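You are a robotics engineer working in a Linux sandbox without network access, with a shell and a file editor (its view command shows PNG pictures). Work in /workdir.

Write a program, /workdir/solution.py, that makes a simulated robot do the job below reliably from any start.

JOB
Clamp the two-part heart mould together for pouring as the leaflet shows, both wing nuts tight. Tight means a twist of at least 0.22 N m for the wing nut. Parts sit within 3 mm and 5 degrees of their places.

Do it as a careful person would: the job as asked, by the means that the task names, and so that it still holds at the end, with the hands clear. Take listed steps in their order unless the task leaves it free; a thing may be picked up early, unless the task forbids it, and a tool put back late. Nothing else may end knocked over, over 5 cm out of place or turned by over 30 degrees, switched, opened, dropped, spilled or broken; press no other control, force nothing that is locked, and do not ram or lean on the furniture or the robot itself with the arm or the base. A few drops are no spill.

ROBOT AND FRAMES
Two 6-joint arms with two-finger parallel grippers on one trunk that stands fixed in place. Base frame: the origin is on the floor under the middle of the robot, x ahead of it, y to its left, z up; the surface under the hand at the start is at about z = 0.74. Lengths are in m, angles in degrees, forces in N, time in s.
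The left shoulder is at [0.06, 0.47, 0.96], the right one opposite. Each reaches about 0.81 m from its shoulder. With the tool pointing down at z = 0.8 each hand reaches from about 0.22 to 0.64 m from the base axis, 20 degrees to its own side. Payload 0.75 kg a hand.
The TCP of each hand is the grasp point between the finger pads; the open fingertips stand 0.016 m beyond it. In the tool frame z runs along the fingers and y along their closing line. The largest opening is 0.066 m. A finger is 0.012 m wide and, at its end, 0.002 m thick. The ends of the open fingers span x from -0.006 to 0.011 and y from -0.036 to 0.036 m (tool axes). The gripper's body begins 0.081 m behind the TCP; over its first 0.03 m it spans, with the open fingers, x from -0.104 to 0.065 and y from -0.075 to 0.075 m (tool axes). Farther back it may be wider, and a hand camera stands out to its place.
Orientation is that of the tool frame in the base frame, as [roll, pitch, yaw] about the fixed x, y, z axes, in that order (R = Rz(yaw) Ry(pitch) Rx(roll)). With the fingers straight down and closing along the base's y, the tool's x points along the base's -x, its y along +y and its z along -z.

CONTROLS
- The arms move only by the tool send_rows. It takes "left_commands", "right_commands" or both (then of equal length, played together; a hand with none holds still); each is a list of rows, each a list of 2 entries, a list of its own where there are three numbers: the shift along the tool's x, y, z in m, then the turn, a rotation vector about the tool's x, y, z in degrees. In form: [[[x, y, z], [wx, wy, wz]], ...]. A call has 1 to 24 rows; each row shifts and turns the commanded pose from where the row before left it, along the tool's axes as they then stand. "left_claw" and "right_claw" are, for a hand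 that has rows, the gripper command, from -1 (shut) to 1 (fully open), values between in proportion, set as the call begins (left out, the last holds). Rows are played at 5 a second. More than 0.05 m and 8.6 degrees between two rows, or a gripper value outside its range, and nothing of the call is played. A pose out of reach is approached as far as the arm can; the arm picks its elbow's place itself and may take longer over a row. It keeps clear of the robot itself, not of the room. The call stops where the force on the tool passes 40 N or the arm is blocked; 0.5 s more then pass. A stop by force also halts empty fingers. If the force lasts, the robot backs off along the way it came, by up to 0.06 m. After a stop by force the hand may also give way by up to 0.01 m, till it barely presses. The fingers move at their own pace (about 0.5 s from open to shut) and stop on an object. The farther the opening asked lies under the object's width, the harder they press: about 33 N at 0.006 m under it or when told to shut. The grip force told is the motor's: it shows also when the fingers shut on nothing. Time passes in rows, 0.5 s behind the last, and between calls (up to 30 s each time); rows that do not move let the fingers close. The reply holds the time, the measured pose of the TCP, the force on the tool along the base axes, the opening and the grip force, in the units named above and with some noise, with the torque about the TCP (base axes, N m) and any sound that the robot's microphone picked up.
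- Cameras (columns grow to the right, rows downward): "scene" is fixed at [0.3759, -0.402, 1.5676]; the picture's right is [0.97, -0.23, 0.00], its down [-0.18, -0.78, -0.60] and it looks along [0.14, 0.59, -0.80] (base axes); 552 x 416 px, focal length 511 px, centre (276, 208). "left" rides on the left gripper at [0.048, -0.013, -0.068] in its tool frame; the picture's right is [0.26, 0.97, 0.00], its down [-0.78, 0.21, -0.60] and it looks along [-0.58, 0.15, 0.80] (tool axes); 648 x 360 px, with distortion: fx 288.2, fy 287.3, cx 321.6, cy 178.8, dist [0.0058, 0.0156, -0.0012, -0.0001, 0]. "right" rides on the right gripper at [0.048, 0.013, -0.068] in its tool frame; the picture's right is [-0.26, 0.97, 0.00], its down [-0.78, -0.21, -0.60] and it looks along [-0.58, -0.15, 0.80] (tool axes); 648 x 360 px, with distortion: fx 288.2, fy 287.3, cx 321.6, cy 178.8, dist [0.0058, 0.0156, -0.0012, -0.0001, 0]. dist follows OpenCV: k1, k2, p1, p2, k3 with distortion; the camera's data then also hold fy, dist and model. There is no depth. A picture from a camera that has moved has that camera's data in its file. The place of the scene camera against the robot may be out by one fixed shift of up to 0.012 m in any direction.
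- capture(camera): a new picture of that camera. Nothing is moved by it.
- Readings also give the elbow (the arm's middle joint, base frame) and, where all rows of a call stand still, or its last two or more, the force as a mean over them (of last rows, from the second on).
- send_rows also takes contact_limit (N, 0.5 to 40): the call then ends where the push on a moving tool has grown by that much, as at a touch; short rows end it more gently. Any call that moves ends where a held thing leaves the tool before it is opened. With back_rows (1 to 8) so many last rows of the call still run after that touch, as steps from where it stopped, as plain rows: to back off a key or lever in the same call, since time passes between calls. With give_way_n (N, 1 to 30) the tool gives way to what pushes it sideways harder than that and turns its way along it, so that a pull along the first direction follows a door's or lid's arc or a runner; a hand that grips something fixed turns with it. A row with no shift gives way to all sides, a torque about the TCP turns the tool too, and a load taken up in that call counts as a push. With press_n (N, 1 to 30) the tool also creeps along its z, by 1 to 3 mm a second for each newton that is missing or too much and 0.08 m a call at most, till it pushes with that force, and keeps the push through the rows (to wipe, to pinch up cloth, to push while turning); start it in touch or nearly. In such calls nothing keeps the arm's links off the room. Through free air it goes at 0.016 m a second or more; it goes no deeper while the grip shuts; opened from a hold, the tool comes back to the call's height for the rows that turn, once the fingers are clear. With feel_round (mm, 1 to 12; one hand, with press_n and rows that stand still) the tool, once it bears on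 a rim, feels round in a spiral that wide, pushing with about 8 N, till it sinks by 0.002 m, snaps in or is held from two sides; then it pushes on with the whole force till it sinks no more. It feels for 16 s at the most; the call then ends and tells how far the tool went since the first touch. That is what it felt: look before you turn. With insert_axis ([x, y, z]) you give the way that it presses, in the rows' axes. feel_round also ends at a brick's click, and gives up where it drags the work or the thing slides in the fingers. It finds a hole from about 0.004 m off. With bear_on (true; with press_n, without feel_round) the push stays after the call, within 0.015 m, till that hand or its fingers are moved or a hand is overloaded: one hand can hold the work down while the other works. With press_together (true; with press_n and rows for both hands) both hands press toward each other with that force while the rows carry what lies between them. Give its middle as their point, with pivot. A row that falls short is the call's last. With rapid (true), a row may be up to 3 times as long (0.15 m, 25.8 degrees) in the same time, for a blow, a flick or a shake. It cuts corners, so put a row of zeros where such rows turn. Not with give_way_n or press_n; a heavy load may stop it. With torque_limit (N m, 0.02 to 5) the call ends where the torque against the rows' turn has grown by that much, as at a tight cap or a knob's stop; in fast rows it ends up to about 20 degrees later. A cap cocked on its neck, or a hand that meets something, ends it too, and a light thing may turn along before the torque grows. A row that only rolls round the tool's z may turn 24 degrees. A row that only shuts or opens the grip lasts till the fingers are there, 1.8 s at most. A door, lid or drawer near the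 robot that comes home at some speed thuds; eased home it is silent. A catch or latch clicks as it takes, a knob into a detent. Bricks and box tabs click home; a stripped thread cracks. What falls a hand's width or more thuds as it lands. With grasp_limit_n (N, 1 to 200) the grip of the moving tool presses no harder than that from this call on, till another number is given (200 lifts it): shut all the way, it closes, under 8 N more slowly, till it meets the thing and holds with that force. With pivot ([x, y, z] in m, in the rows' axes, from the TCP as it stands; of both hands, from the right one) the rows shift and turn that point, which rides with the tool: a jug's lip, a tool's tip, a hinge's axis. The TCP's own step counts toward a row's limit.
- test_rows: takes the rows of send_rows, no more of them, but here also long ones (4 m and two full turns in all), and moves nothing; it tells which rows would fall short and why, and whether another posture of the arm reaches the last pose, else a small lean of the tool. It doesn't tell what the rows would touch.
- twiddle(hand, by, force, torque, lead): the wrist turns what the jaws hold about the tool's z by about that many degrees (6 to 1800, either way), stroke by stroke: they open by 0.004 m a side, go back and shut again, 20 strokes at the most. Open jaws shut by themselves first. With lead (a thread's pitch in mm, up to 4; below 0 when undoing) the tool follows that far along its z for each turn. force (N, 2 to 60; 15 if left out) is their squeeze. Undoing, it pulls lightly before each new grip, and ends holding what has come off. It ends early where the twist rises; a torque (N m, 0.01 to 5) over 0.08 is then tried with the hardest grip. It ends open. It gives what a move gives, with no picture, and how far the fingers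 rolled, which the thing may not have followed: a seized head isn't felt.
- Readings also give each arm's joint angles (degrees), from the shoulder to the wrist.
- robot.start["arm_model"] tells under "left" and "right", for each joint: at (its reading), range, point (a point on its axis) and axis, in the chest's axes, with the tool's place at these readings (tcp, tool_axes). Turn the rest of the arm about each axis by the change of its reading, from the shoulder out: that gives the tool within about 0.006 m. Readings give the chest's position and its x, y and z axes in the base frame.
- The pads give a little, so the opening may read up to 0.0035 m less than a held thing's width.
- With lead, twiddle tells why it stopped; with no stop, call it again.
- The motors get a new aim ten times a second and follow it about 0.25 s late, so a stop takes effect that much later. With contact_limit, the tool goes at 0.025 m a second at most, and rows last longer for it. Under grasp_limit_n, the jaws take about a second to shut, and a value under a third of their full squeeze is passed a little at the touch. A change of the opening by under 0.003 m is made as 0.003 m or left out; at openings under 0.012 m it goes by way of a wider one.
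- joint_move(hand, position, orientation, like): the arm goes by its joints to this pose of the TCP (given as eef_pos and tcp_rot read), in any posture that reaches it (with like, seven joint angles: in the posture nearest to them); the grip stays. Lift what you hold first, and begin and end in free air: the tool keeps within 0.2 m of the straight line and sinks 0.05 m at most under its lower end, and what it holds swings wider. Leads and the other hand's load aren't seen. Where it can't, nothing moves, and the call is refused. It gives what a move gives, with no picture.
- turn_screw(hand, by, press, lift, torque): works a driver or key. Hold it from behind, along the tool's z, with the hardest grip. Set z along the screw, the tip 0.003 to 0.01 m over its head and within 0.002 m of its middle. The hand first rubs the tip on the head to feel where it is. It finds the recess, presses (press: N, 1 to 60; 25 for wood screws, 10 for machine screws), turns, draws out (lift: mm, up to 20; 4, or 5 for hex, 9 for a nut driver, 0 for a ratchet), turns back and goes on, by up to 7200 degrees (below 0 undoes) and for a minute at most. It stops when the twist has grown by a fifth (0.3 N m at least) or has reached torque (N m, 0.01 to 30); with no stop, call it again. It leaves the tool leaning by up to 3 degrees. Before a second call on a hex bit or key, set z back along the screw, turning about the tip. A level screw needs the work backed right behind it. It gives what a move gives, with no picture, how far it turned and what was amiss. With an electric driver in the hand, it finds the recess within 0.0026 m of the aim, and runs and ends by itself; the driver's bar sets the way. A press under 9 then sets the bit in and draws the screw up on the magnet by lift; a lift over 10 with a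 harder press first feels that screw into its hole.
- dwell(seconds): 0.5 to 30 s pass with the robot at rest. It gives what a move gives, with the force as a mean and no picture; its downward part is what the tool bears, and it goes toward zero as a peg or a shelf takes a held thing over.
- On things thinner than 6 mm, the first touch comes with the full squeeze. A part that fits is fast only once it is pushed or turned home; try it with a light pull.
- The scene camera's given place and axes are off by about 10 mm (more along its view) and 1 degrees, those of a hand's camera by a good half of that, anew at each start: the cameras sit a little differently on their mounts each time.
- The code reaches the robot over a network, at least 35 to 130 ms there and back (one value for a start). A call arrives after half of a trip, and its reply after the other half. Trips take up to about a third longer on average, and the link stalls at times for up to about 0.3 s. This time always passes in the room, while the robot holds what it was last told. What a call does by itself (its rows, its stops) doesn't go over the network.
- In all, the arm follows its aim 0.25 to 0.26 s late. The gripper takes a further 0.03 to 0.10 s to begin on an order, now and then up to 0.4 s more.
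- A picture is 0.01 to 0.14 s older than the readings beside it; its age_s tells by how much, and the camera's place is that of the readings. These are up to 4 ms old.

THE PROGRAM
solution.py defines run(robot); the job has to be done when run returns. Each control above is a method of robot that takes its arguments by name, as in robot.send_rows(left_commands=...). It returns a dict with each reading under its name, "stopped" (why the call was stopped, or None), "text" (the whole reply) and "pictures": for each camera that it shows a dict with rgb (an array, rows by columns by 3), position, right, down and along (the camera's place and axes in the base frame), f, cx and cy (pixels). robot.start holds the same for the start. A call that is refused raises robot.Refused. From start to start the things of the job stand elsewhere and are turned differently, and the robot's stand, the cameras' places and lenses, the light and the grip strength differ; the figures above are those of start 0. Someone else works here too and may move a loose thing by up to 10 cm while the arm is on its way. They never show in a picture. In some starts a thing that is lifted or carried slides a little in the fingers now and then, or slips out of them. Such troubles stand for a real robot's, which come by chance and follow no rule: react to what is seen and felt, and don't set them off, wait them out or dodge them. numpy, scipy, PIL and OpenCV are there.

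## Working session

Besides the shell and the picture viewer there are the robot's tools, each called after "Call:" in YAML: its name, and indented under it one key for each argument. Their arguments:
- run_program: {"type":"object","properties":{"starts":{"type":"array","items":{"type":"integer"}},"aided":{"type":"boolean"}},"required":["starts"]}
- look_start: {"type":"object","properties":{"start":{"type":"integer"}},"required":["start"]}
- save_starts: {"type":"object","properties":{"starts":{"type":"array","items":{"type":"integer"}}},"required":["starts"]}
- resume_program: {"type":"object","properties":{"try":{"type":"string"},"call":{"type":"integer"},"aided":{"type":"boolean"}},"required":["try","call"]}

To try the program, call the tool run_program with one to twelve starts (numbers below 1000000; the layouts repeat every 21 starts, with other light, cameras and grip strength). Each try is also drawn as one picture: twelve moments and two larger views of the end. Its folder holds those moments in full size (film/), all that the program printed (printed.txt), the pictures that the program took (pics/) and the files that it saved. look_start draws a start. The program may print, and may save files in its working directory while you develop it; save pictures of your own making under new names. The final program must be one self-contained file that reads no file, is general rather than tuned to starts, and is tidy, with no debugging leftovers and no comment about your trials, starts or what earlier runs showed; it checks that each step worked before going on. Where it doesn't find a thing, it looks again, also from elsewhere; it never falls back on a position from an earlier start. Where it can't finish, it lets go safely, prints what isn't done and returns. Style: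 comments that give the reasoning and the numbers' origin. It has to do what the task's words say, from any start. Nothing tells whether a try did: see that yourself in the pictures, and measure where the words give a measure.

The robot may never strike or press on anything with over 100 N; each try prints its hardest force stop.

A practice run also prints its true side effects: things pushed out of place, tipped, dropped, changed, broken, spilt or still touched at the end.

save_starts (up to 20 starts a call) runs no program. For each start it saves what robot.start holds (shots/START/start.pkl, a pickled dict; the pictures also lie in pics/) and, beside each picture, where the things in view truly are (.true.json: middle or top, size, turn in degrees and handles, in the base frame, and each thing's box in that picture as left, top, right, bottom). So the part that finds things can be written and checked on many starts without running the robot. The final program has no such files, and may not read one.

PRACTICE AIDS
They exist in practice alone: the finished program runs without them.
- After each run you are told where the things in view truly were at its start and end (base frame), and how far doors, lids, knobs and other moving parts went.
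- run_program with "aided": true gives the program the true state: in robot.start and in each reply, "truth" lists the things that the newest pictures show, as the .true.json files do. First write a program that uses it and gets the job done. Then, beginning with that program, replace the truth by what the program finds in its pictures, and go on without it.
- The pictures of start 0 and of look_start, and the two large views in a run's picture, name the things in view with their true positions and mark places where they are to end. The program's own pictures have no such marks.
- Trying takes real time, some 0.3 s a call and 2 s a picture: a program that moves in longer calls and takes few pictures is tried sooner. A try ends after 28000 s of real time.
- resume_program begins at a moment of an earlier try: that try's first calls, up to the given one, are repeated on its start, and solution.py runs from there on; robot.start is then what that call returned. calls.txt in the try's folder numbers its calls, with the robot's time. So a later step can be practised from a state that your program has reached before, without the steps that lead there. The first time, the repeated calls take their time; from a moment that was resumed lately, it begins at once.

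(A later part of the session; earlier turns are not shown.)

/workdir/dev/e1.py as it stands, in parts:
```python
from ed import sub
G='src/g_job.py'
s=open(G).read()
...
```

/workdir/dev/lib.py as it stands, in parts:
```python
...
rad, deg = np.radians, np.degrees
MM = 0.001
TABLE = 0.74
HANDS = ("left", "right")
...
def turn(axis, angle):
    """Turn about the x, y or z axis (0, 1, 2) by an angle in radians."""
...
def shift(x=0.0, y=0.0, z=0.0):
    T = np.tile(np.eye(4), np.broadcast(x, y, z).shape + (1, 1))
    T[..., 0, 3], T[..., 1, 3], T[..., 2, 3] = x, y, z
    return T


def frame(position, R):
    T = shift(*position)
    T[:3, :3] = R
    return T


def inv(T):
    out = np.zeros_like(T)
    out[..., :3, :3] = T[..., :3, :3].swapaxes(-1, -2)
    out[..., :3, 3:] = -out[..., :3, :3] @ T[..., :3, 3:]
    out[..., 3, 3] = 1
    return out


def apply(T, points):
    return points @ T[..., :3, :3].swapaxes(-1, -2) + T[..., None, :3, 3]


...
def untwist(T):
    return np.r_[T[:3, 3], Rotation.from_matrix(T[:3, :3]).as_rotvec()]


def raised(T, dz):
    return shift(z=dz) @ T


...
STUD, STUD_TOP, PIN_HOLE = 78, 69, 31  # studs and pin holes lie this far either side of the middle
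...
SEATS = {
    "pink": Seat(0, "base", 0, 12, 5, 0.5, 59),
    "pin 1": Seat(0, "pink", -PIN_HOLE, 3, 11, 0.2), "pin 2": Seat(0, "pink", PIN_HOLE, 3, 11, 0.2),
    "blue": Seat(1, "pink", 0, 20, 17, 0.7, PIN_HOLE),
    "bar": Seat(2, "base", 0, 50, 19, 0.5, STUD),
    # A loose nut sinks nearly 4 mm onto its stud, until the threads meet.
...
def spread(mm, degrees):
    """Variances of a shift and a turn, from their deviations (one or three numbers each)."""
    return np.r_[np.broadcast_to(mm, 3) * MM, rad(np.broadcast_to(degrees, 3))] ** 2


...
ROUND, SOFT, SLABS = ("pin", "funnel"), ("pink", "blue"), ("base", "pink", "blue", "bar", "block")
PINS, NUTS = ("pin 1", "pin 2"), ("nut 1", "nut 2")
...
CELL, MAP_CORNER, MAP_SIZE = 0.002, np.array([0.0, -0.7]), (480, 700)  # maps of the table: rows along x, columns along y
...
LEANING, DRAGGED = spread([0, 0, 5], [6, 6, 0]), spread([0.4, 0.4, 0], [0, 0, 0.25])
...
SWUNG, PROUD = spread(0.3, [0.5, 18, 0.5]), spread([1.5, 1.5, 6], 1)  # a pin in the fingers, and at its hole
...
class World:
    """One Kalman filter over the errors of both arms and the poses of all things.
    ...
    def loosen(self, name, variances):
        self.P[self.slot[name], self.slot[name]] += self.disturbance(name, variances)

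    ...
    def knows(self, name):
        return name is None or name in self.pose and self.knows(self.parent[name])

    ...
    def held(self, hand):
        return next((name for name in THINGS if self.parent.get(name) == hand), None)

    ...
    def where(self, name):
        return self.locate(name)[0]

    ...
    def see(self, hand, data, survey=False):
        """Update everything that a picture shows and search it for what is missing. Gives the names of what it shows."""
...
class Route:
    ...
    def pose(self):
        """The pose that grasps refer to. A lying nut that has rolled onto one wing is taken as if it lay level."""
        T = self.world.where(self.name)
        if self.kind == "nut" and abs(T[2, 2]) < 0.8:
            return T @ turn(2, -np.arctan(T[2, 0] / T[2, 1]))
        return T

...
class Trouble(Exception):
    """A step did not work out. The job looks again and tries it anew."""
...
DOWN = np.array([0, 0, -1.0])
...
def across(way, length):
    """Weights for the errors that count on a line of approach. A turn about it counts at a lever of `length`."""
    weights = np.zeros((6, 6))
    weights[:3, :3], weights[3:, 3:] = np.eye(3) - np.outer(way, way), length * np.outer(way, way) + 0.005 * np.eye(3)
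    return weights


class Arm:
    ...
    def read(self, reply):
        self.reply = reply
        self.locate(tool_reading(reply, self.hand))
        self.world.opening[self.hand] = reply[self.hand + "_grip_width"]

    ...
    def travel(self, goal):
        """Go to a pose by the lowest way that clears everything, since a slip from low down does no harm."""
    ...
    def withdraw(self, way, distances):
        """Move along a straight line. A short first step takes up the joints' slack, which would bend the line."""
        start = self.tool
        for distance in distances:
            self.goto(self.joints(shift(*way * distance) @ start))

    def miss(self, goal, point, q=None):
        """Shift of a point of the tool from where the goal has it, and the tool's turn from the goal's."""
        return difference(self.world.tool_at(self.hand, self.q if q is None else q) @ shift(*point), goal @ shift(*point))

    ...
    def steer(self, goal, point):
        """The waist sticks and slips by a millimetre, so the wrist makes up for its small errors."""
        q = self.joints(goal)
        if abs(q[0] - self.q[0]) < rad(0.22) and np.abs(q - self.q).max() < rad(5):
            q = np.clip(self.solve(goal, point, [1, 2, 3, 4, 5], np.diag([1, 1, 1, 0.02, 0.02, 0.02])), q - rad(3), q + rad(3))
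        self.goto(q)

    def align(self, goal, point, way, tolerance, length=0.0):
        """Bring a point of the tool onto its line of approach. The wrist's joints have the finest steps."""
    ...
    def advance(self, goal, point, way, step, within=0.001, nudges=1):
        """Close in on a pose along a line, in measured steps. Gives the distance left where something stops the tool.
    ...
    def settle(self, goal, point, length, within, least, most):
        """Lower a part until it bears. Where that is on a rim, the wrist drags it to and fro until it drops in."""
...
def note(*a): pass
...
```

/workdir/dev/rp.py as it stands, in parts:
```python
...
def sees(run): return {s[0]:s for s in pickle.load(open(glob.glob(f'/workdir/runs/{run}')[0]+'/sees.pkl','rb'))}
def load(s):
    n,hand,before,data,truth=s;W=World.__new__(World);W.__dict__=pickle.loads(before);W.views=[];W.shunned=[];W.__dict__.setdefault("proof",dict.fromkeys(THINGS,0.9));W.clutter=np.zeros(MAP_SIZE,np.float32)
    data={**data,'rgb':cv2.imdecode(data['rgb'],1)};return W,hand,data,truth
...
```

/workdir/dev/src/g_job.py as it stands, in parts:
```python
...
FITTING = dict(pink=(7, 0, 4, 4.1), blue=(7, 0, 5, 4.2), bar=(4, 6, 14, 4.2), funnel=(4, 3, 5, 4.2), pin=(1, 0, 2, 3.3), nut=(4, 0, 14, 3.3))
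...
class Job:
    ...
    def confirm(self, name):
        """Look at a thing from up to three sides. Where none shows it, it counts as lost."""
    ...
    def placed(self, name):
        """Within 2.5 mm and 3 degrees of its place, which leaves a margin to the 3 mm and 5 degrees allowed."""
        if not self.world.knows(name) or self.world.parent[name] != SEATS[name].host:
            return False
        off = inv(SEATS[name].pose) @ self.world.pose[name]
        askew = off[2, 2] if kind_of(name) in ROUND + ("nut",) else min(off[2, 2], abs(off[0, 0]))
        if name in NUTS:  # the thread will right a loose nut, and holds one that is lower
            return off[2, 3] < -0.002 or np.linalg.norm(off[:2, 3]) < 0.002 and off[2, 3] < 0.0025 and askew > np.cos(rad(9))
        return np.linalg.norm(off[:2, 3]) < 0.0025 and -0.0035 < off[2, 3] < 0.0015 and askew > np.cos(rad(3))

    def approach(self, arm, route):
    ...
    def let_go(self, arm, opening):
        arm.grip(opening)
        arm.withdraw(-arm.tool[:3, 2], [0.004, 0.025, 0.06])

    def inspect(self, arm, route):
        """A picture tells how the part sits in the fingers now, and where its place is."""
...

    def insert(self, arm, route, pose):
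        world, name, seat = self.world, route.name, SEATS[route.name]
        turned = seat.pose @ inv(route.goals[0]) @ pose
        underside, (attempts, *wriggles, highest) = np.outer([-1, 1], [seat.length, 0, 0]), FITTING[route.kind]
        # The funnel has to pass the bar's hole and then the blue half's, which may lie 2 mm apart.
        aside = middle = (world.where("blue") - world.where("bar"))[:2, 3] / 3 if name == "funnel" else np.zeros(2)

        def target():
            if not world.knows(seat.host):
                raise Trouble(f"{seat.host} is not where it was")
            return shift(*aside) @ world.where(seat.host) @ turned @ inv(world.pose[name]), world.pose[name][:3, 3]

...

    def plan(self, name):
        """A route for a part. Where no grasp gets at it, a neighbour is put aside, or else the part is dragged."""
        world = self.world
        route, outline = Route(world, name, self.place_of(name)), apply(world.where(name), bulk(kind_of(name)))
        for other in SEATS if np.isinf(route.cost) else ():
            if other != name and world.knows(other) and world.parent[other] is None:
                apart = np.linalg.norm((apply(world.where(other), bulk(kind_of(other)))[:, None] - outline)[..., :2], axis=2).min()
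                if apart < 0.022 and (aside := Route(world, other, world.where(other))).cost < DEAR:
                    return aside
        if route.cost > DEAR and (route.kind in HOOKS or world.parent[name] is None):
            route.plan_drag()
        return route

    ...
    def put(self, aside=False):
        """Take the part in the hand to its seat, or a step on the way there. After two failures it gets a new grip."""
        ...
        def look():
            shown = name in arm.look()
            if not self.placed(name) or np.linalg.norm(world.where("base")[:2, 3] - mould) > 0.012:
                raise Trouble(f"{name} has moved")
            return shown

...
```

```bash
cd /workdir/dev; cat t8.py; cat fin.py; grep -h "placed? blue" /workdir/runs/043_start*/out.txt; python3 - <<'EOF'
import pickle
L=pickle.load(open('/workdir/runs/043_start84/log.pkl','rb'))
for n,nm,k,r in L:
    if nm=='capture' and 500<n<510: print(n,r['truth'])
EOF
```

```text
# true relative pose at each look during slab insertions: t8.py name runs...
import glob,re,pickle,numpy as np,sys
np.set_printoptions(precision=1,suppress=True,linewidth=220)
name=sys.argv[1];N={'pink':'pink mould half','blue':'blue mould half','base':'clamp base'};host=dict(pink='base',blue='pink')[name]
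for run in sys.argv[2:]:
    d='/workdir/runs/'+run;L=open(d+'/out.txt').read().split('\n');cur=None;ev={}
    log={n:r for n,nm,k,r in pickle.load(open(d+'/log.pkl','rb')) if nm=='capture'}
    print('##',run);tr={};on=False;last=None
    for l in L:
        w=l.split()
        if len(w)<3: continue
        if w[1]=='route': cur=w[2];on=False
        if w[1]=='destination': on=cur==name and w[-1]=='True'
        if w[1]=='advance': last=re.findall(r'\(([^()]*)\)',l)[-1:] 
        if w[1]=='see':
            for t in log[int(w[0])]['truth']:
                if t['name']=='core pin': continue
                tr[t['name']]=t
            if on:
                a,b=tr[N[name]],tr[N[host]];y=np.radians(b['yaw']);R=np.array([[np.cos(y),np.sin(y),0],[-np.sin(y),np.cos(y),0],[0,0,1]])
                rel=R@(np.array(a['centre'])-b['centre'])*1e3-[0,0,dict(pink=-12,blue=19)[name]]
                pins=[f"pin{(R@(np.array(t['centre'])-b['centre'])*1e3).round(1)}t{t['tilt']}" for t in log[int(w[0])]['truth'] if t['name']=='core pin']
                print(w[0],rel.round(1),'yaw',(a['yaw']-b['yaw']+90)%180-90,'tilt',a['tilt'],'host',(np.array(b['centre'][:2])*1e3).round(),b['yaw'],*pins if name=='blue' else '',last)
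        if w[1]=='left' and on: print('     ',l)
        if w[1]=='placed?': on=False
# fin.py run...: last true poses relative to the base (x,y,z mm, yaw, tilt), plus estimate bar-blue
import sys,glob,pickle,numpy as np
from lib import *
np.set_printoptions(precision=1,suppress=True,linewidth=200)
Z={'pink mould half':.762,'blue mould half':.781,'clamp bar':.794,'pouring funnel':.805}
for run in sys.argv[1:]:
  for d in sorted(glob.glob(f'/workdir/runs/{run}_start*'),key=lambda d:int(d.split('start')[1])):
    if not any(k in open(d+'/out.txt').read() for k in ('===== funnel','===== set the funnel')): continue
    S=pickle.load(open(d+'/sees.pkl','rb'));known={}
    for s in S:
        for t in s[4]: known[t['name']]=t
    b=known['clamp base'];a=np.radians(b['yaw']);R=np.array([[np.cos(a),np.sin(a),0],[-np.sin(a),np.cos(a),0],[0,0,1]])
    W=World.__new__(World);W.__dict__=pickle.loads(S[-1][2])
    est=[(inv(W.where('base'))@W.where(n))[:2,3]*1e3 for n in ('pink','blue','bar')]
    print(d.split('/')[-1],*[f"{n[:4]}{R@(np.array(known[n]['centre'])-[*b['centre'][:2],z])*1e3}{known[n]['tilt']}" for n,z in Z.items()],'est',*est,'D',np.linalg.norm(est[1]-est[2]).round(1))
 267 placed? blue True [ 1.22 -1.6   0.21  0.04  0.15  0.16]
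 271 placed? blue True [ 0.11  0.76  0.17 -0.1   0.03  0.21]
 273 placed? blue True [-0.16  0.68  0.2   0.03  0.1  -0.13]
 287 placed? blue False [ 2.2  -1.72  0.1   0.1   0.04  0.11]
 331 placed? blue True [ 0.11 -0.34  0.17  0.07 -0.02  0.09]
 268 placed? blue True [-1.47 -1.86  0.09  0.13 -0.04 -0.3 ]
 211 placed? blue True [-0.94 -0.59  0.08 -0.08  0.09 -0.15]
 281 placed? blue True [ 1.24 -1.69  0.13  0.01  0.2  -0.19]
 283 placed? blue True [-2.19 -0.99  0.16  0.08  0.17 -0.15]
 275 placed? blue True [ 0.89  1.15  0.14 -0.03 -0.17  0.19]
 231 placed? blue True [ 1.25 -0.17  0.15  0.15 -0.13 -0.07]
 194 placed? blue True [ 0.59 -0.44  0.16 -0.05  0.04  0.18]
 370 placed? blue True [ 0.46 -1.14  0.13  0.01 -0.03 -0.21]
505 [{'name': 'clamp base', 'centre': [0.487, 0.135, 0.774], 'size': [0.194, 0.09, 0.069], 'yaw': -87.0, 'tilt': 0, 'foot_top_z': [0.74, 0.809]}, {'name': 'pink mould half', 'centre': [0.488, 0.134, 0.762], 'size': [0.118, 0.056, 0.02], 'yaw': 93.0, 'tilt': 0, 'foot_top_z': [0.752, 0.772]}, {'name': 'core pin', 'centre': [0.487, 0.164, 0.772], 'size': [0.006, 0.006, 0.034], 'yaw': -144.0, 'tilt': 6, 'foot_top_z': [0.755, 0.789]}, {'name': 'blue mould half', 'centre': [0.49, 0.133, 0.781], 'size': [0.118, 0.056, 0.018], 'yaw': -87.0, 'tilt': 0, 'foot_top_z': [0.772, 0.79]}, {'name': 'clamp bar', 'centre': [0.487, 0.135, 0.794], 'size': [0.188, 0.044, 0.008], 'yaw': -87.0, 'tilt': 0, 'foot_top_z': [0.79, 0.798]}, {'name': 'pouring funnel', 'centre': [0.425, -0.075, 0.765], 'size': [0.048, 0.048, 0.05], 'yaw': 125.0, 'tilt': 0, 'foot_top_z': [0.74, 0.79]}, {'name': 'wing nut', 'centre': [0.491, 0.057, 0.809], 'size': [0.039, 0.017, 0.021], 'yaw': -78.0, 'tilt': 0, 'foot_top_z': [0.799, 0.82]}, {'name': 'wing nut', 'centre': [0.645, -0.176, 0.748], 'size':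 [0.039, 0.017, 0.021], 'yaw': 172.0, 'tilt': 90, 'foot_top_z': [0.74, 0.757]}, {'name': 'clamp bar rest', 'centre': [0.591, 0.067, 0.746], 'size': [0.13, 0.06, 0.012], 'yaw': -93.0, 'tilt': 0, 'foot_top_z': [0.74, 0.752]}, {'name': 'parts block', 'centre': [0.539, -0.144, 0.75], 'size': [0.15, 0.05, 0.02], 'yaw': -107.0, 'tilt': 0, 'foot_top_z': [0.74, 0.76]}, {'name': 'heart mould leaflet', 'centre': [0.817, 0.107, 0.873], 'size': [0.42, 0.193, 0.265], 'yaw': -85.0, 'tilt': 0, 'foot_top_z': [0.74, 1.005]}]
```

View /workdir/runs/043_start91/film.png

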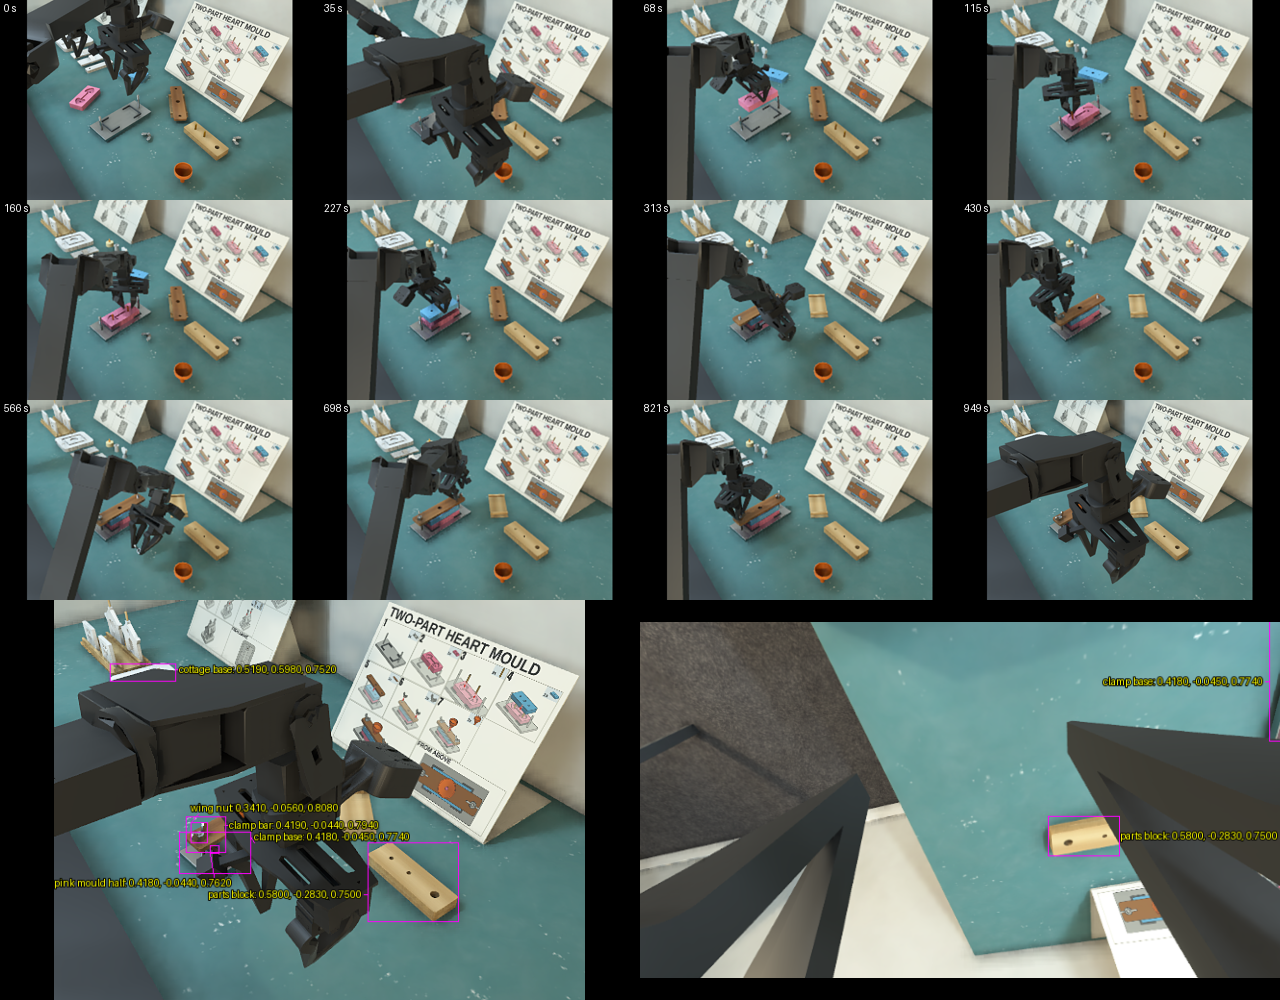

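```bash
cd /workdir/dev; cat > t14.py <<'EOF'
# blue on pink: true offset, estimate errors (last held look, first free look, later looks), pin tilts
import glob,re,pickle,numpy as np,sys
np.set_printoptions(precision=1,suppress=True,linewidth=220)
def err(l,n):
    m=re.search(n+r'!?\^?:[\d./]+\[([^\]]*)\]',l);return np.array(m.group(1).split(),float) if m else None
rows=[]
for d in sorted(sum((glob.glob(f'/workdir/runs/{r}_start*') for r in sys.argv[1:]),[])):
    L=open(d+'/out.txt').read().split('\n');tr={};held=None;miss=None;nf=0
    log={n:r for n,nm,k,r in pickle.load(open(d+'/log.pkl','rb')) if nm=='capture'}
    for l in L:
        w=l.split()
        if len(w)<3: continue
        if w[1]=='advance': 
            m=re.findall(r'\(([^()]*)\)',l)[-1:]
            if m: miss=np.array(m[0].split(','),float)
            nf=0
        if w[1]=='feel': nf+=1; miss=np.array(re.findall(r'\[([^\]]*)\]',l)[1].split(),float)
        if w[1]=='see':
            pins=[t['tilt'] for t in log[int(w[0])]['truth'] if t['name']=='core pin']
            for t in log[int(w[0])]['truth']: tr[t['name']]=t
            if 'blue mould half' not in tr or 'pink mould half' not in tr: continue
            a,b=tr['blue mould half'],tr['pink mould half'];y=np.radians(b['yaw']);R=np.array([[np.cos(y),np.sin(y)],[-np.sin(y),np.cos(y)]])
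            rel=R@(np.array(a['centre'])-b['centre'])[:2]*1e3;eb,ep=err(l,'blue'),err(l,'pink')
            e=None if eb is None or ep is None else R@(eb-ep)[:2]
            if 'blue^' in l or 'blue!^' in l: held=(rel,e,R@miss[:2] if miss is not None else None,nf,pins)
        if w[1]=='placed?' and w[2]=='blue':
            print(d.split('/')[-1],'held true',held[0],'err',held[1],'miss',held[2],held[3],held[4],'| free true',rel,'yaw',(a['yaw']-b['yaw']+90)%180-90,'err',e,pins,w[3])
            rows.append((held,rel,e))
pickle.dump(rows,open('t14.pkl','wb'))
for k,X in (('true',[r[1] for r in rows]),('held err',[r[0][1] for r in rows]),('free err',[r[2] for r in rows]),('miss',[r[0][2] for r in rows]),('release',[r[1]-r[0][0] for r in rows])):
    X=np.array([x for x in X if x is not None]);print(k,len(X),np.sqrt((X**2).mean(0)).round(2).tolist())
EOF
python3 t14.py 037 039 042 043 | cut -c1-200
```

```text
037_start127 held true [-0.8 -0.6] err None miss [ 0.3 -0.3] 0 [0, 2] | free true [-0.8 -0.6] yaw 0.0 err None [0, 1] True
037_start128 held true [2.  0.2] err None miss [1.6 1.1] 0 [3, 3] | free true [2.  0.2] yaw 0.0 err None [3, 3] True
037_start129 held true [-1.  -0.1] err None miss [-2.3  0.7] 0 [1, 1] | free true [-1.  -0.1] yaw 0.0 err None [1, 1] True
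037_start131 held true [ 0.8 -0.5] err None miss [-0.6  0.2] 0 [1, 1] | free true [ 1.7 -1.1] yaw 0.0 err None [1, 1] True
037_start133 held true [0.1 1. ] err None miss [0.8 0.5] 0 [2, 2] | free true [0.1 1. ] yaw 0.0 err None [1, 2] True
037_start136 held true [-0.1 -2. ] err None miss [-1.3 -0.8] 0 [1, 1] | free true [-0.1 -2. ] yaw 0.0 err None [1, 1] True
037_start138 held true [-1.3  1.8] err None miss [ 0.9 -0.4] 0 [6, 5] | free true [-1.3  1.8] yaw 0.0 err None [6, 5] False
037_start138 held true [-1.  -0.2] err None miss [ 1.5 -0.6] 0 [2, 2] | free true [-1.  -0.2] yaw 0.0 err None [2, 2] True
037_start140 held true [ 2.8 -0.3] err None miss [ 1.9 -1.1] 0 [5, 5] | free true [ 2.8 -0.3] yaw -1.0 err None [5, 5] True
037_start142 held true [ 0.1 -1. ] err None miss [-0.5 -0.9] 0 [0, 0] | free true [ 0.1 -1. ] yaw 0.0 err None [0, 0] True
037_start144 held true [0.3 1. ] err None miss [0.7 0.4] 0 [0, 0] | free true [0. 0.] yaw 0.0 err None [0, 0] True
037_start145 held true [-1.4 -0.3] err None miss [-0.1 -0.2] 0 [2] | free true [-1.4 -0.3] yaw 0.0 err None [1] True
039_start151 held true [-2.1  0.8] err None miss [0.5 1.6] 0 [7, 7] | free true [-2.1  0.8] yaw 0.0 err None [6, 6] True
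039_start153 held true [2.2 0. ] err None miss [1.3 1.4] 0 [4, 4] | free true [2.2 0. ] yaw 0.0 err None [4, 4] True
039_start155 held true [-2.2  0. ] err None miss [-1.6  0.5] 0 [5, 5] | free true [-2.2  0. ] yaw 0.0 err None [5, 5] False
039_start155 held true [0.9 2.7] err None miss [-0.5 -1.1] 0 [6, 6] | free true [0.9 2.7] yaw 0.0 err None [6, 6] True
039_start156 held true [-1.4  0.2] err None miss [ 0.1 -0.2] 0 [3, 3] | free true [-1.4  0.2] yaw 0.0 err None [3, 3] True
039_start160 held true [1.8 1.4] err None miss [1.4 0.5] 0 [4, 4] | free true [1.8 1.4] yaw 0.0 err None [3, 3] True
039_start162 held true [0. 0.] err None miss [0.6 0. ] 0 [0, 2] | free true [-0.7  0.7] yaw 0.0 err None [3, 2] True
039_start164 held true [1.2 0.7] err None miss [ 1.4 -0.2] 0 [0, 0] | free true [1.2 0.7] yaw 0.0 err None [0, 0] True
039_start166 held true [-0.5 -0.8] err None miss [ 0.5 -0.5] 0 [0, 0] | free true [-0.5 -0.8] yaw 0.0 err None [0, 0] True
039_start167 held true [ 1.  -1.7] err None miss [ 0.3 -1. ] 0 [2, 2] | free true [ 1.9 -1.2] yaw 0.0 err None [2, 2] True
039_start168 held true [1.1 1.9] err None miss [-1.  -1.5] 0 [4, 4] | free true [1.1 1.9] yaw 0.0 err None [3] True
039_start175 held true [-0.1 -1. ] err None miss [-1.2 -1.2] 0 [2, 2] | free true [-0.1 -1. ] yaw 0.0 err None [2, 2] True
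039_start179 held true [ 0. -1.] err None miss [-0.9 -0.4] 0 [0, 0] | free true [ 0. -1.] yaw 0.0 err None [0, 0] True
042_start63 held true [1.1 1.9] err None miss [-0.3 -2.1] 0 [90, 7] | free true [1.1 1.9] yaw 0.0 err None [90, 6] False
042_start63 held true [-3.   0.2] err None miss [-0.2 -0.8] 0 [90, 6] | free true [-3.   0.2] yaw 1.0 err None [90, 6] True
042_start64 held true [-0.6  0.8] err None miss [-1.   0.4] 0 [3, 3] | free true [-0.6  0.8] yaw 0.0 err None [2, 2] True
042_start65 held true [1.6 3.2] err None miss [2.5 2.2] 0 [8, 8] | free true [0.6 3.1] yaw 0.0 err None [6, 6] False
042_start65 held true [2.  0.2] err None miss [-0.7  0.6] 0 [1, 2] | free true [ 1.1 -0.9] yaw 0.0 err None [1, 2] True
042_start66 held true [-1.3  1.8] err None miss [-1.1  0.9] 0 [3, 4] | free true [-1.3  1.8] yaw 0.0 err None [4] True
042_start68 held true [-0.3  1.4] err None miss [-0.4  2.5] 0 [3, 2] | free true [-0.3  1.4] yaw 0.0 err None [3, 1] True
042_start69 held true [-1.8  1.3] err None miss [0.1 0.9] 0 [1, 1] | free true [-1.8  1.3] yaw 0.0 err None [1, 1] True
042_start71 held true [-1.3  2.7] err [ 0.5 -0.4] miss [-1.2  1.2] 0 [4, 5] | free true [-1.3  2.7] yaw -1.0 err None [4, 5] True
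042_start73 held true [ 1.  -0.1] err None miss [-0.5 -0.4] 0 [1, 1] | free true [ 1.  -0.1] yaw -1.0 err None [1, 1] True
042_start74 held true [-1. -1.] err None miss [-1.2 -0.8] 0 [2, 2] | free true [-1. -1.] yaw 0.0 err None [2, 2] True
042_start76 held true [ 1.6 -2.8] err None miss [1.5 0.7] 0 [6, 7] | free true [ 1.6 -2.8] yaw 1.0 err None [6, 6] False
042_start79 held true [0. 0.] err None miss [-0.1 -0.9] 0 [0, 0] | free true [ 0.1 -1. ] yaw 0.0 err None [0, 0] True
042_start83 held true [0.9 0.5] err None miss [-0.1 -0. ] 0 [1, 0] | free true [0.4 1.4] yaw 0.0 err None [0, 0] True
043_start100 held true [ 2.2 -1.8] err None miss [-1.4 -2.3] 0 [5, 5] | free true [ 2.2 -1.8] yaw 0.0 err None [5, 5] True
043_start103 held true [ 0.8 -0.5] err None miss [-0.5 -0.6] 0 [0, 0] | free true [ 0.8 -0.5] yaw 0.0 err None [0, 0] True
043_start139 held true [ 0.2 -1. ] err None miss [-1.4  1.1] 0 [1, 2] | free true [ 0.2 -1. ] yaw -1.0 err None [1, 1] True
043_start150 held true [ 1.1 -0.9] err None miss [ 1.5 -0.6] 0 [1, 3] | free true [ 2.3 -1.7] yaw 0.0 err [0.1 0.1] [6, 6] False
043_start150 held true [0. 0.] err None miss [ 0.2 -0.2] 0 [0, 0] | free true [0. 0.] yaw 0.0 err None [0, 0] True
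043_start84 held true [-1.1 -1.9] err None miss [-0.8 -1.6] 0 [4, 6] | free true [-1.1 -1.9] yaw 0.0 err None [5, 6] True
043_start86 held true [2.  0.2] err None miss [ 1.3 -0.1] 0 [1, 2] | free true [2.  0.2] yaw 0.0 err None [1, 2] True
043_start87 held true [-1.1  0.9] err None miss [-1.1  0.9] 0 [1, 1] | free true [-0.1  1. ] yaw 0.0 err None [1, 1] True
043_start88 held true [2.9 1.3] err None miss [-0.6 -1. ] 0 [6, 6] | free true [2.9 1.3] yaw -1.0 err None [6, 6] True
043_start91 held true [-1.3 -1.8] err None miss [-0.8 -0.5] 0 [5, 6] | free true [-1.3 -1.8] yaw 0.0 err None [4, 5] True
043_start92 held true [ 1.3 -0.4] err None miss [-1.3  0.3] 0 [1, 2] | free true [ 1.3 -0.4] yaw 0.0 err None [1, 2] True
043_start95 held true [-2.   0.9] err None miss [-0.9 -0. ] 0 [2, 2] | free true [-2.   0.9] yaw 0.0 err None [2, 2] True
043_start97 held true [-1.2  0.8] err None miss [-1.4  2.5] 0 [0, 0] | free true [-1.2  0.8] yaw -1.0 err None [0, 0] True
true 52 [1.42, 1.31]
held err 1 [0.53, 0.41]
free err 1 [0.09, 0.11]
miss 52 [1.08, 1.04]
release 52 [0.35, 0.33]
```

```bash
cd /workdir/dev; cat > t15.py <<'EOF'
# blue on pink: replay estimates at the last held look and at the free looks
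import glob,re,pickle,numpy as np,sys
from lib import *
np.set_printoptions(precision=1,suppress=True,linewidth=220)
def world(s):
    W=World.__new__(World);W.__dict__=pickle.loads(s[2]);W.views=[];W.bare=np.zeros(MAP_SIZE,bool);W.clutter=np.zeros(MAP_SIZE,np.float32);return W
def after(s):
    W=world(s);W.see(s[1],{**s[3],'rgb':cv2.imdecode(s[3]['rgb'],1)});return W
rows=[]
for d in sorted(sum((glob.glob(f'/workdir/runs/{r}_start*') for r in sys.argv[1:]),[])):
    S=pickle.load(open(d+'/sees.pkl','rb'));P=[pickle.loads(s[2])['parent'].get('blue') for s in S];tr={};T=[]
    for s in S:
        for t in s[4]: tr[t['name']]=t
        T.append(dict(tr))
    for i in range(1,len(S)):
        if P[i]=='pink' and P[i-1] in HANDS:
            def true(k):
                a,b=T[k]['blue mould half'],T[k]['pink mould half'];return (np.array(a['centre'])-b['centre'])[:2]*1e3
            def est(W): return (W.where('blue')-W.where('pink'))[:2,3]*1e3
            W=after(S[i-1]);R=W.where('pink')[:2,:2].T
            j=i
            while j+1<len(S) and P[j+1]=='pink' and pickle.loads(S[j+1][2])['parent'].get('bar') not in HANDS: j+=1
            r=[R@v for v in (true(i-1),est(W),true(i),est(after(S[i])),est(after(S[j])))]
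            pins=[t['tilt'] for t in S[i][4] if t['name']=='core pin']
            print(d.split('/')[-1],'held',r[0],r[1],'free',r[2],r[3],r[4],j-i,pins,flush=True);rows.append(r)
X=np.array(rows);pickle.dump(X,open('t15.pkl','wb'))
for k,v in (('true',X[:,2]),('held',X[:,1]-X[:,0]),('free',X[:,3]-X[:,2]),('later',X[:,4]-X[:,2])): print(k,np.sqrt((v**2).mean(0)).round(2).tolist())
EOF
OMP_NUM_THREADS=1 python3 t15.py 037 039 042 043 | cut -c1-200
```

```text
037_start127 held [0.8 0.6] [0.2 0.6] free [0.8 0.6] [0.2 0.3] [0.1 0.3] 2 [0, 1]
037_start128 held [-2.  -0.2] [-1.9 -0.5] free [-2.  -0.2] [-1.6 -0.4] [-1.7 -0.4] 3 [3, 3]
037_start129 held [1.  0.1] [ 1.5 -0.8] free [1.  0.1] [ 0.9 -0.6] [ 1.1 -0.7] 7 [1, 1]
037_start131 held [-0.9  0.5] [0.4 0.8] free [-1.7  1.1] [-0.4  0.5] [-0.5  0.5] 2 [1, 1]
037_start133 held [0.1 1. ] [-0.8  0.6] free [0.1 1. ] [-0.8  0.3] [-0.6  0.5] 3 [1, 2]
037_start136 held [-0.1 -2. ] [-1.  -1.7] free [-0.1 -2. ] [-0.6 -1.5] [-0.8 -1.6] 3 [1, 1]
037_start138 held [ 1.3 -1.8] [ 1.4 -2.7] free [ 1.3 -1.8] [ 1.5 -2.5] [ 1.5 -2.6] 3 [6, 5]
037_start138 held [1.  0.2] [1.6 0.3] free [1.  0.2] [1.3 0.3] [1.3 0.3] 2 [2, 2]
037_start140 held [-2.8  0.3] [-1.7  0.8] free [-2.8  0.3] [-1.6  0.5] [-2.2  0.7] 3 [5, 5]
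037_start142 held [ 0.1 -1. ] [-0.2 -1.1] free [ 0.1 -1. ] [-0.6 -0.8] [-0.4 -0.9] 3 [0, 0]
037_start144 held [-0.3 -1. ] [-0.2 -0.4] free [0. 0.] [ 0.1 -0.2] [ 0.1 -0. ] 3 [0, 0]
037_start145 held [1.4 0.3] [0.3 0.4] free [1.4 0.3] [0.7 0.3] [0.7 0.3] 2 [1]
039_start151 held [-2.1  0.8] [-2.1  0.9] free [-2.1  0.8] [-2.  1.] [-1.9  1. ] 2 [6, 6]
039_start153 held [-2.2 -0. ] [-1.5 -0.7] free [-2.2 -0. ] [-1.2 -0.6] [-1.4 -0.6] 8 [4, 4]
039_start155 held [-2.2  0. ] [-3.3 -0.2] free [-2.2  0. ] [-2.4 -0.3] [-2.4 -0.3] 3 [5, 5]
039_start155 held [0.9 2.7] [1.2 2.9] free [0.9 2.7] [0.9 2.3] [0.9 2.3] 2 [6, 6]
039_start156 held [-1.4  0.3] [-2.2  0.3] free [-1.4  0.3] [-1.8 -0.1] [-1.8 -0.1] 2 [3, 3]
039_start160 held [-1.8 -1.4] [-0.8 -1.2] free [-1.8 -1.4] [-0.6 -1. ] [-1.3 -1.2] 10 [3, 3]
039_start162 held [0. 0.] [ 0.8 -0.9] free [ 0.8 -0.7] [ 1.  -1.3] [ 0.9 -1.3] 2 [3, 2]
039_start164 held [1.2 0.7] [ 1.7 -0.1] free [1.2 0.7] [ 1.  -0.3] [ 1.  -0.3] 6 [0, 0]
039_start166 held [-0.5 -0.9] [0.3 0.2] free [-0.5 -0.9] [ 0.5 -0.2] [ 0.5 -0.2] 2 [0, 0]
039_start167 held [ 1.  -1.7] [ 0.6 -1.5] free [ 1.9 -1.2] [ 0.8 -1. ] [ 0.9 -1. ] 2 [2, 2]
039_start168 held [1.1 1.9] [0.2 1.7] free [1.1 1.9] [0.4 1.6] [0.5 1.6] 2 [3]
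039_start175 held [0.1 1. ] [0.9 1.4] free [0.1 1. ] [0.7 1.1] [0.9 1.2] 3 [2, 2]
039_start179 held [ 0. -1.] [1.  0.2] free [ 0. -1.] [0.4 0.3] [0.2 0.2] 6 [0, 0]
042_start63 held [1.1 1.9] [1.5 3.1] free [1.1 1.9] [1.3 2.9] [1.4 3. ] 3 [90, 6]
042_start63 held [-3.   0.2] [-2.3  0.9] free [-3.   0.2] [-1.7  1. ] [-1.5  1. ] 2 [90, 6]
042_start64 held [-0.6  0.8] [-0.7  1.1] free [-0.6  0.8] [-0.7  0.7] [-0.7  0.7] 2 [2, 2]
042_start65 held [-1.6 -3.2] [-1.7 -3.3] free [-0.6 -3.1] [-1.1 -2.4] [-1.3 -2.5] 3 [6, 6]
042_start65 held [-2.  -0.2] [-1.1 -0. ] free [-1.1  0.9] [-0.6  0.5] [-0.5  0.5] 3 [1, 2]
042_start66 held [ 1.2 -1.9] [ 1.9 -1.5] free [ 1.2 -1.9] [ 1.5 -1.4] [ 1.4 -1.5] 3 [4]
042_start68 held [ 0.3 -1.4] [ 1.2 -1.5] free [ 0.3 -1.4] [ 1.1 -1.5] [ 1.1 -1.5] 2 [3, 1]
042_start69 held [ 1.8 -1.3] [ 1.  -1.1] free [ 1.8 -1.3] [ 1.2 -0.9] [ 1.4 -0.9] 3 [1, 1]
042_start71 held [-1.3  2.7] [-0.9  2.3] free [-1.3  2.7] [-0.5  2. ] [-0.6  2.1] 2 [4, 5]
042_start73 held [ 1.  -0.1] [1. 0.] free [ 1.  -0.1] [ 0.7 -0.2] [ 0.2 -0.2] 3 [1, 1]
042_start74 held [1. 1.] [1.1 1.3] free [1. 1.] [0.9 1.1] [1.3 1.1] 6 [2, 2]
042_start76 held [-1.5  2.8] [-0.5  3.9] free [-1.5  2.8] [-0.9  5. ] [-1.  4.] 44 [6, 6]
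042_start79 held [0. 0.] [-0.3 -0.8] free [ 0.1 -1. ] [-0.1 -0.5] [ 0.  -0.5] 2 [0, 0]
042_start83 held [-0.9 -0.5] [-0.3 -0.8] free [-0.4 -1.4] [ 0.1 -0.6] [ 0.1 -0.6] 2 [0, 0]
043_start100 held [ 2.2 -1.8] [ 1.3 -1.6] free [ 2.2 -1.8] [ 1.3 -1.6] [ 1.3 -1.7] 2 [5, 5]
043_start103 held [-0.9  0.5] [0.1 1. ] free [-0.9  0.5] [0.1 0.8] [0.4 0.8] 2 [0, 0]
043_start139 held [-0.2  1. ] [0.  0.6] free [-0.2  1. ] [-0.2  0.7] [-0.1  0.7] 6 [1, 1]
043_start150 held [ 1.1 -0.9] [ 2.1 -1. ] free [ 2.2 -1.7] [ 2.1 -1.7] [ 2.5 -1.8] 4 [6, 6]
043_start150 held [0. 0.] [ 0.4 -0.4] free [0. 0.] [ 0.1 -0.3] [ 0.2 -0.2] 7 [0, 0]
043_start84 held [-1.1 -1.9] [-2.3 -2.1] free [-1.1 -1.9] [-1.5 -1.8] [-1.3 -1.8] 2 [5, 6]
043_start86 held [-2.  -0.2] [-1.5 -0.6] free [-2.  -0.2] [-0.9 -0.6] [-0.9 -0.6] 3 [1, 2]
043_start87 held [ 1.1 -0.9] [ 1.6 -1.9] free [ 0.1 -1. ] [ 1.2 -1.6] [ 1.3 -1.7] 3 [1, 1]
043_start88 held [-2.9 -1.4] [-2.5 -1. ] free [-2.9 -1.4] [-2.2 -0.9] [-2.2 -0.9] 3 [6, 6]
043_start91 held [1.3 1.8] [0.6 0.9] free [1.3 1.8] [0.9 1.2] [0.9 1.2] 3 [4, 5]
043_start92 held [ 1.3 -0.4] [ 1.4 -0.3] free [ 1.3 -0.4] [ 1.3 -0.2] [ 1.3 -0.2] 2 [1, 2]
043_start95 held [ 2.  -0.9] [0.7 0.1] free [ 2.  -0.9] [ 0.6 -0.5] [ 1.3 -0.6] 10 [2, 2]
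043_start97 held [ 1.2 -0.8] [ 0.3 -1.3] free [ 1.2 -0.8] [ 0.4 -1.1] [ 0.5 -1.2] 6 [0, 0]
true [1.42, 1.31]
held [0.72, 0.56]
free [0.67, 0.57]
later [0.63, 0.51]
```

```bash
cd /workdir/dev; cat > t16.py <<'EOF'
# pin tilts and blue offset through the later steps
import glob,re,pickle,numpy as np,sys
np.set_printoptions(precision=0,suppress=True,linewidth=220)
for d in sorted(sum((glob.glob(f'/workdir/runs/{r}_start*') for r in sys.argv[1:]),[])):
    L=open(d+'/out.txt').read().split('\n');marks={int(l.split()[0]):l.split('=====')[1].split(' t=')[0] for l in L if '=====' in l}
    rel={int(l.split()[0]):l.split()[2] for l in L if ' placed? ' in l}
    out=[];tr={};last=None;on=False
    for n,nm,k,r in pickle.load(open(d+'/log.pkl','rb')):
        if nm=='capture':
            for t in r['truth']: tr[t['name']]=t
            pins=[t['tilt'] for t in r['truth'] if t['name']=='core pin']
            if rel.get(n)=='blue': on=True
            if on and pins and max(pins)!=last: last=max(pins);out.append(str(last))
        if on and n in rel: out.append(rel[n][:3])
        if on and n in marks and 'tighten' in marks[n]: out.append('T')
        if on and n in marks and 'funnel' in marks[n]: out.append('F')
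    print(d.split('/')[-1],*out)
EOF
python3 t16.py 037 039 042 043 | cut -c1-160
```

```text
037_start126
037_start127 1 blu bar nut nut T T F fun
037_start128 3 blu bar bar nut 2 nut T T 1 F 0 fun
037_start129 1 blu bar nut 0 nut T T 1 F 0 fun
037_start131 1 blu bar nut nut 0 T 1 T F fun
037_start133 2 blu bar nut
037_start136 1 blu bar nut nut T T F fun
037_start138 6 blu 3 2 blu bar nut 1 0 nut T 1 T F 0 fun
037_start140 5 blu 4 5 bar nut nut T T F fun
037_start142 0 blu bar 1 bar nut 0 1 0 nut T T F fun
037_start144 0 blu 3 bar nut nut T T F fun
037_start145 1 blu bar nut nut T T F 0 fun
039_start151 6 blu bar nut nut 5 T 6 T F 5 3 fun
039_start153 4 blu bar nut nut T T F fun
039_start155 5 blu 6 blu 5 bar nut 4 nut T T F 0 fun
039_start156 3 blu bar nut nut T T F fun
039_start160 3 blu 4 bar nut 3 nut
039_start162 3 blu 5 bar nut nut T 4 T F 0 fun
039_start164 0 blu bar nut nut T T F fun
039_start166 0 blu bar nut nut T T F fun
039_start167 2 blu bar nut nut T T F fun
039_start168 3 blu 4 bar nut nut T T F fun
039_start175 2 blu bar nut
039_start179 0 blu bar nut nut T T F 1 fun
042_start63 90 blu blu bar nut nut T T F fun
042_start64 2 blu bar nut nut T T F fun
042_start65 6 blu 7 6 2 blu 1 bar nut nut T T F fun
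042_start66 4 blu 5 bar nut nut T T F fun
042_start68 3 blu 1 bar nut nut T T F fun
042_start69 1 blu 2 bar nut nut T 1 T F fun
042_start71 5 blu bar nut 4 5 4 nut T T F 2 1 0 fun
042_start73 1 blu 0 bar nut nut T T F fun
042_start74 2 blu bar nut nut T T F fun
042_start76 6 blu
042_start79 0 blu bar nut nut T T F fun
042_start83 0 blu bar nut nut T T F fun
043_start100 5 blu bar nut nut T T F fun
043_start103 0 blu bar nut nut T T F fun
043_start139 1 blu bar nut nut 0 T T F fun
043_start150 6 blu 4 0 blu bar nut nut T T F fun
043_start84 6 blu 5 6 bar nut nut T T F fun
043_start86 2 blu bar nut 1 nut T T F 0 fun
043_start87 1 blu 0 bar nut nut T T F fun
043_start88 6 blu bar nut nut T T F 2 fun
043_start91 5 blu bar nut nut T T F 4 fun
043_start92 2 blu 1 bar nut nut T T F fun
043_start95 2 blu bar nut nut 1 T 2 T F 1 0 1 0 fun
043_start97 0 blu 1 bar nut nut T T F fun fun
```

```bash
cd /workdir/dev; cp -r src src_043; python3 - <<'EOF'
s=open('src/g_job.py').read()
a=s.index('    def insert(self, arm, route, pose):'); b=s.index('    def plan(self, name):')
new='''    def target(self, name, turned, aside=(0, 0)):
        """The tool's pose that gives a held part the pose `turned` on its host, and the part's place in the tool's frame."""
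        world, host = self.world, SEATS[name].host
        if not world.knows(host):
            raise Trouble(f"{host} is not where it was")
        return shift(*aside) @ world.where(host) @ turned @ inv(world.pose[name]), world.pose[name][:3, 3]

    def lower(self, arm, route, turned, aside):
        """One try at a seat. Gives how high over it the two ends of the part have stayed."""
        world, name, seat = self.world, route.name, SEATS[route.name]
        goal, point = self.target(name, turned, aside)
        arm.advance(raised(goal, seat.entry + 0.009), point, DOWN, 0.02, 0.003)
        self.inspect(arm, route)
        goal, point = self.target(name, turned, aside)
        arm.advance(raised(goal, seat.entry + (0.004 if seat.length else 0.003)), point, DOWN, 0.004, 0.0015)
        arm.align(goal, point, DOWN, 0.0007, seat.length)
        left = arm.settle(goal, point, seat.length, min(0.65 * seat.entry, 0.0033), *FITTING[route.kind][1:3])
        if name in NUTS and abs(arm.width - route.width) > 0.0025:  # its stud has twisted it round, and holds it now
            return np.zeros(2)
        if seat.length:
            world.loosen("base", DRAGGED)
        # A long part that lands on one end turns in the fingers, so the tool's height alone may deceive.
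        self.inspect(arm, route)
        off = inv(self.target(name, turned)[0]) @ arm.tool
        ends = apply(inv(world.pose[name]) @ off @ world.pose[name], np.outer([-1, 1], [seat.length, 0, 0]))[:, 2]
        note("left", round(left / MM, 1), "proud", round(ends.max() / MM, 1), round(ends.min() / MM, 1))  #D
        return ends

    def centre(self, arm, route, turned):
        """The pins lean by 6 degrees rather than centre the blue half. So it is eased up and centred before it is let go."""
        height = arm.miss(*self.target(route.name, turned))[2] + 0.002
        for _ in range(4):
            goal, point = self.target(route.name, turned)
            note("  centre", arm.miss(goal, point) / [MM, MM, MM, *rad([1, 1, 1])])  #D
            if np.linalg.norm(across(DOWN, PIN_HOLE * MM) @ arm.miss(goal, point)) < 0.0008:
                break
            arm.steer(raised(goal, height), point)
            arm.align(goal, point, DOWN, 0.0005, PIN_HOLE * MM)
            self.inspect(arm, route)

    def insert(self, arm, route, pose):
        world, name, seat = self.world, route.name, SEATS[route.name]
        turned, (attempts, *_, highest) = seat.pose @ inv(route.goals[0]) @ pose, FITTING[route.kind]
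        # The funnel has to pass the bar's hole and then the blue half's, which may lie 2 mm apart.
        aside = middle = (world.where("blue") - world.where("bar"))[:2, 3] / 3 if name == "funnel" else np.zeros(2)
        over = max(seat.entry, STUD_TOP * MM + TABLE - pose[2, 3] if seat.length else 0)
        arm.travel(raised(self.target(name, turned, aside)[0], over + 0.025))
        self.inspect(arm, route)
        for attempt in range(attempts):
            ends = self.lower(arm, route, turned, aside)
            if ends.max() < highest * MM:
                break
            arm.withdraw(-DOWN, [0.003, seat.entry + 0.016 - arm.miss(*self.target(name, turned))[2]])
            if name not in NUTS:  # a large part hides its place, so it is tried all round, on a widening spiral
                aside = middle + turn(2, 2.4 * attempt + route.tries)[:2, 0] * (1.2 + 0.2 * attempt if seat.length else 1) * MM
            if name == "pink" and np.ptp(ends) > 0.003:  # its high end has landed on the fence
                aside = aside + 0.0015 * np.sign(ends[0] - ends[1]) * world.where(name)[:2, 0]
        else:
            if name in PINS:
                world.loosen(name, SWUNG / 4)
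            route.tries += seat.length > 0  # a slab is set down, to have a look at its place
            raise Trouble(f"{name} does not go in")
        if name == "blue":
            self.centre(arm, route, turned)
        # Counting a nut's turns tells its height better than pictures do, so they aren't let change it.
        unsure = spread([seat.play, seat.play, dict(bar=1.5, funnel=2, nut=0).get(route.kind, 0.2)], [0.4, 0.4, 12 if name in NUTS else 0.5])
        world.put(name, seat.host, turned if name in NUTS else seat.pose, unsure)
        self.let_go(arm, route.opening)
        if name not in arm.look() or route.kind in ROUND or not self.placed(name):  # a round part's height only shows from a second side
            self.confirm(name)
        note("placed?", name, self.placed(name), untwist(inv(seat.pose) @ world.pose[name]) / [MM, MM, MM, *rad([1, 1, 1])])  #D

'''
s=s[:a]+new+s[b:]
s=s.replace('''        """Within 2.5 mm and 3 degrees of its place, which leaves a margin to the 3 mm and 5 degrees allowed."""
''','''        """Within 2.5 mm and 3 degrees of its place, which leaves a margin to the 3 mm and 5 degrees allowed.

        The blue half has less, since at 2.2 mm it makes the pins lean by 5 degrees.
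        """
''')
s=s.replace('''        return np.linalg.norm(off[:2, 3]) < 0.0025 and -0.0035 < off[2, 3] < 0.0015 and askew > np.cos(rad(3))
''','''        near = np.linalg.norm(off[:2, 3]) < (0.0017 if name == "blue" else 0.0025)
        return near and -0.0035 < off[2, 3] < 0.0015 and askew > np.cos(rad(3))
''')
open('src/g_job.py','w').write(s)
EOF
grep -n "placed(" src/*.py
```

```text
src/g_job.py:119:    def placed(self, name):
src/g_job.py:284:        if name not in arm.look() or route.kind in ROUND or not self.placed(name):  # a round part's height only shows from a second side
src/g_job.py:286:        note("placed?", name, self.placed(name), untwist(inv(seat.pose) @ world.pose[name]) / [MM, MM, MM, *rad([1, 1, 1])])  #D
src/g_job.py:374:            if not self.placed(name) or np.linalg.norm(world.where("base")[:2, 3] - mould) > 0.012:
src/g_job.py:450:        return next(other for other, seat in SEATS.items() if other == name or seat.layer >= top and not self.placed(other))
src/g_job.py:476:                if self.placed(part) and not self.carrying():
```

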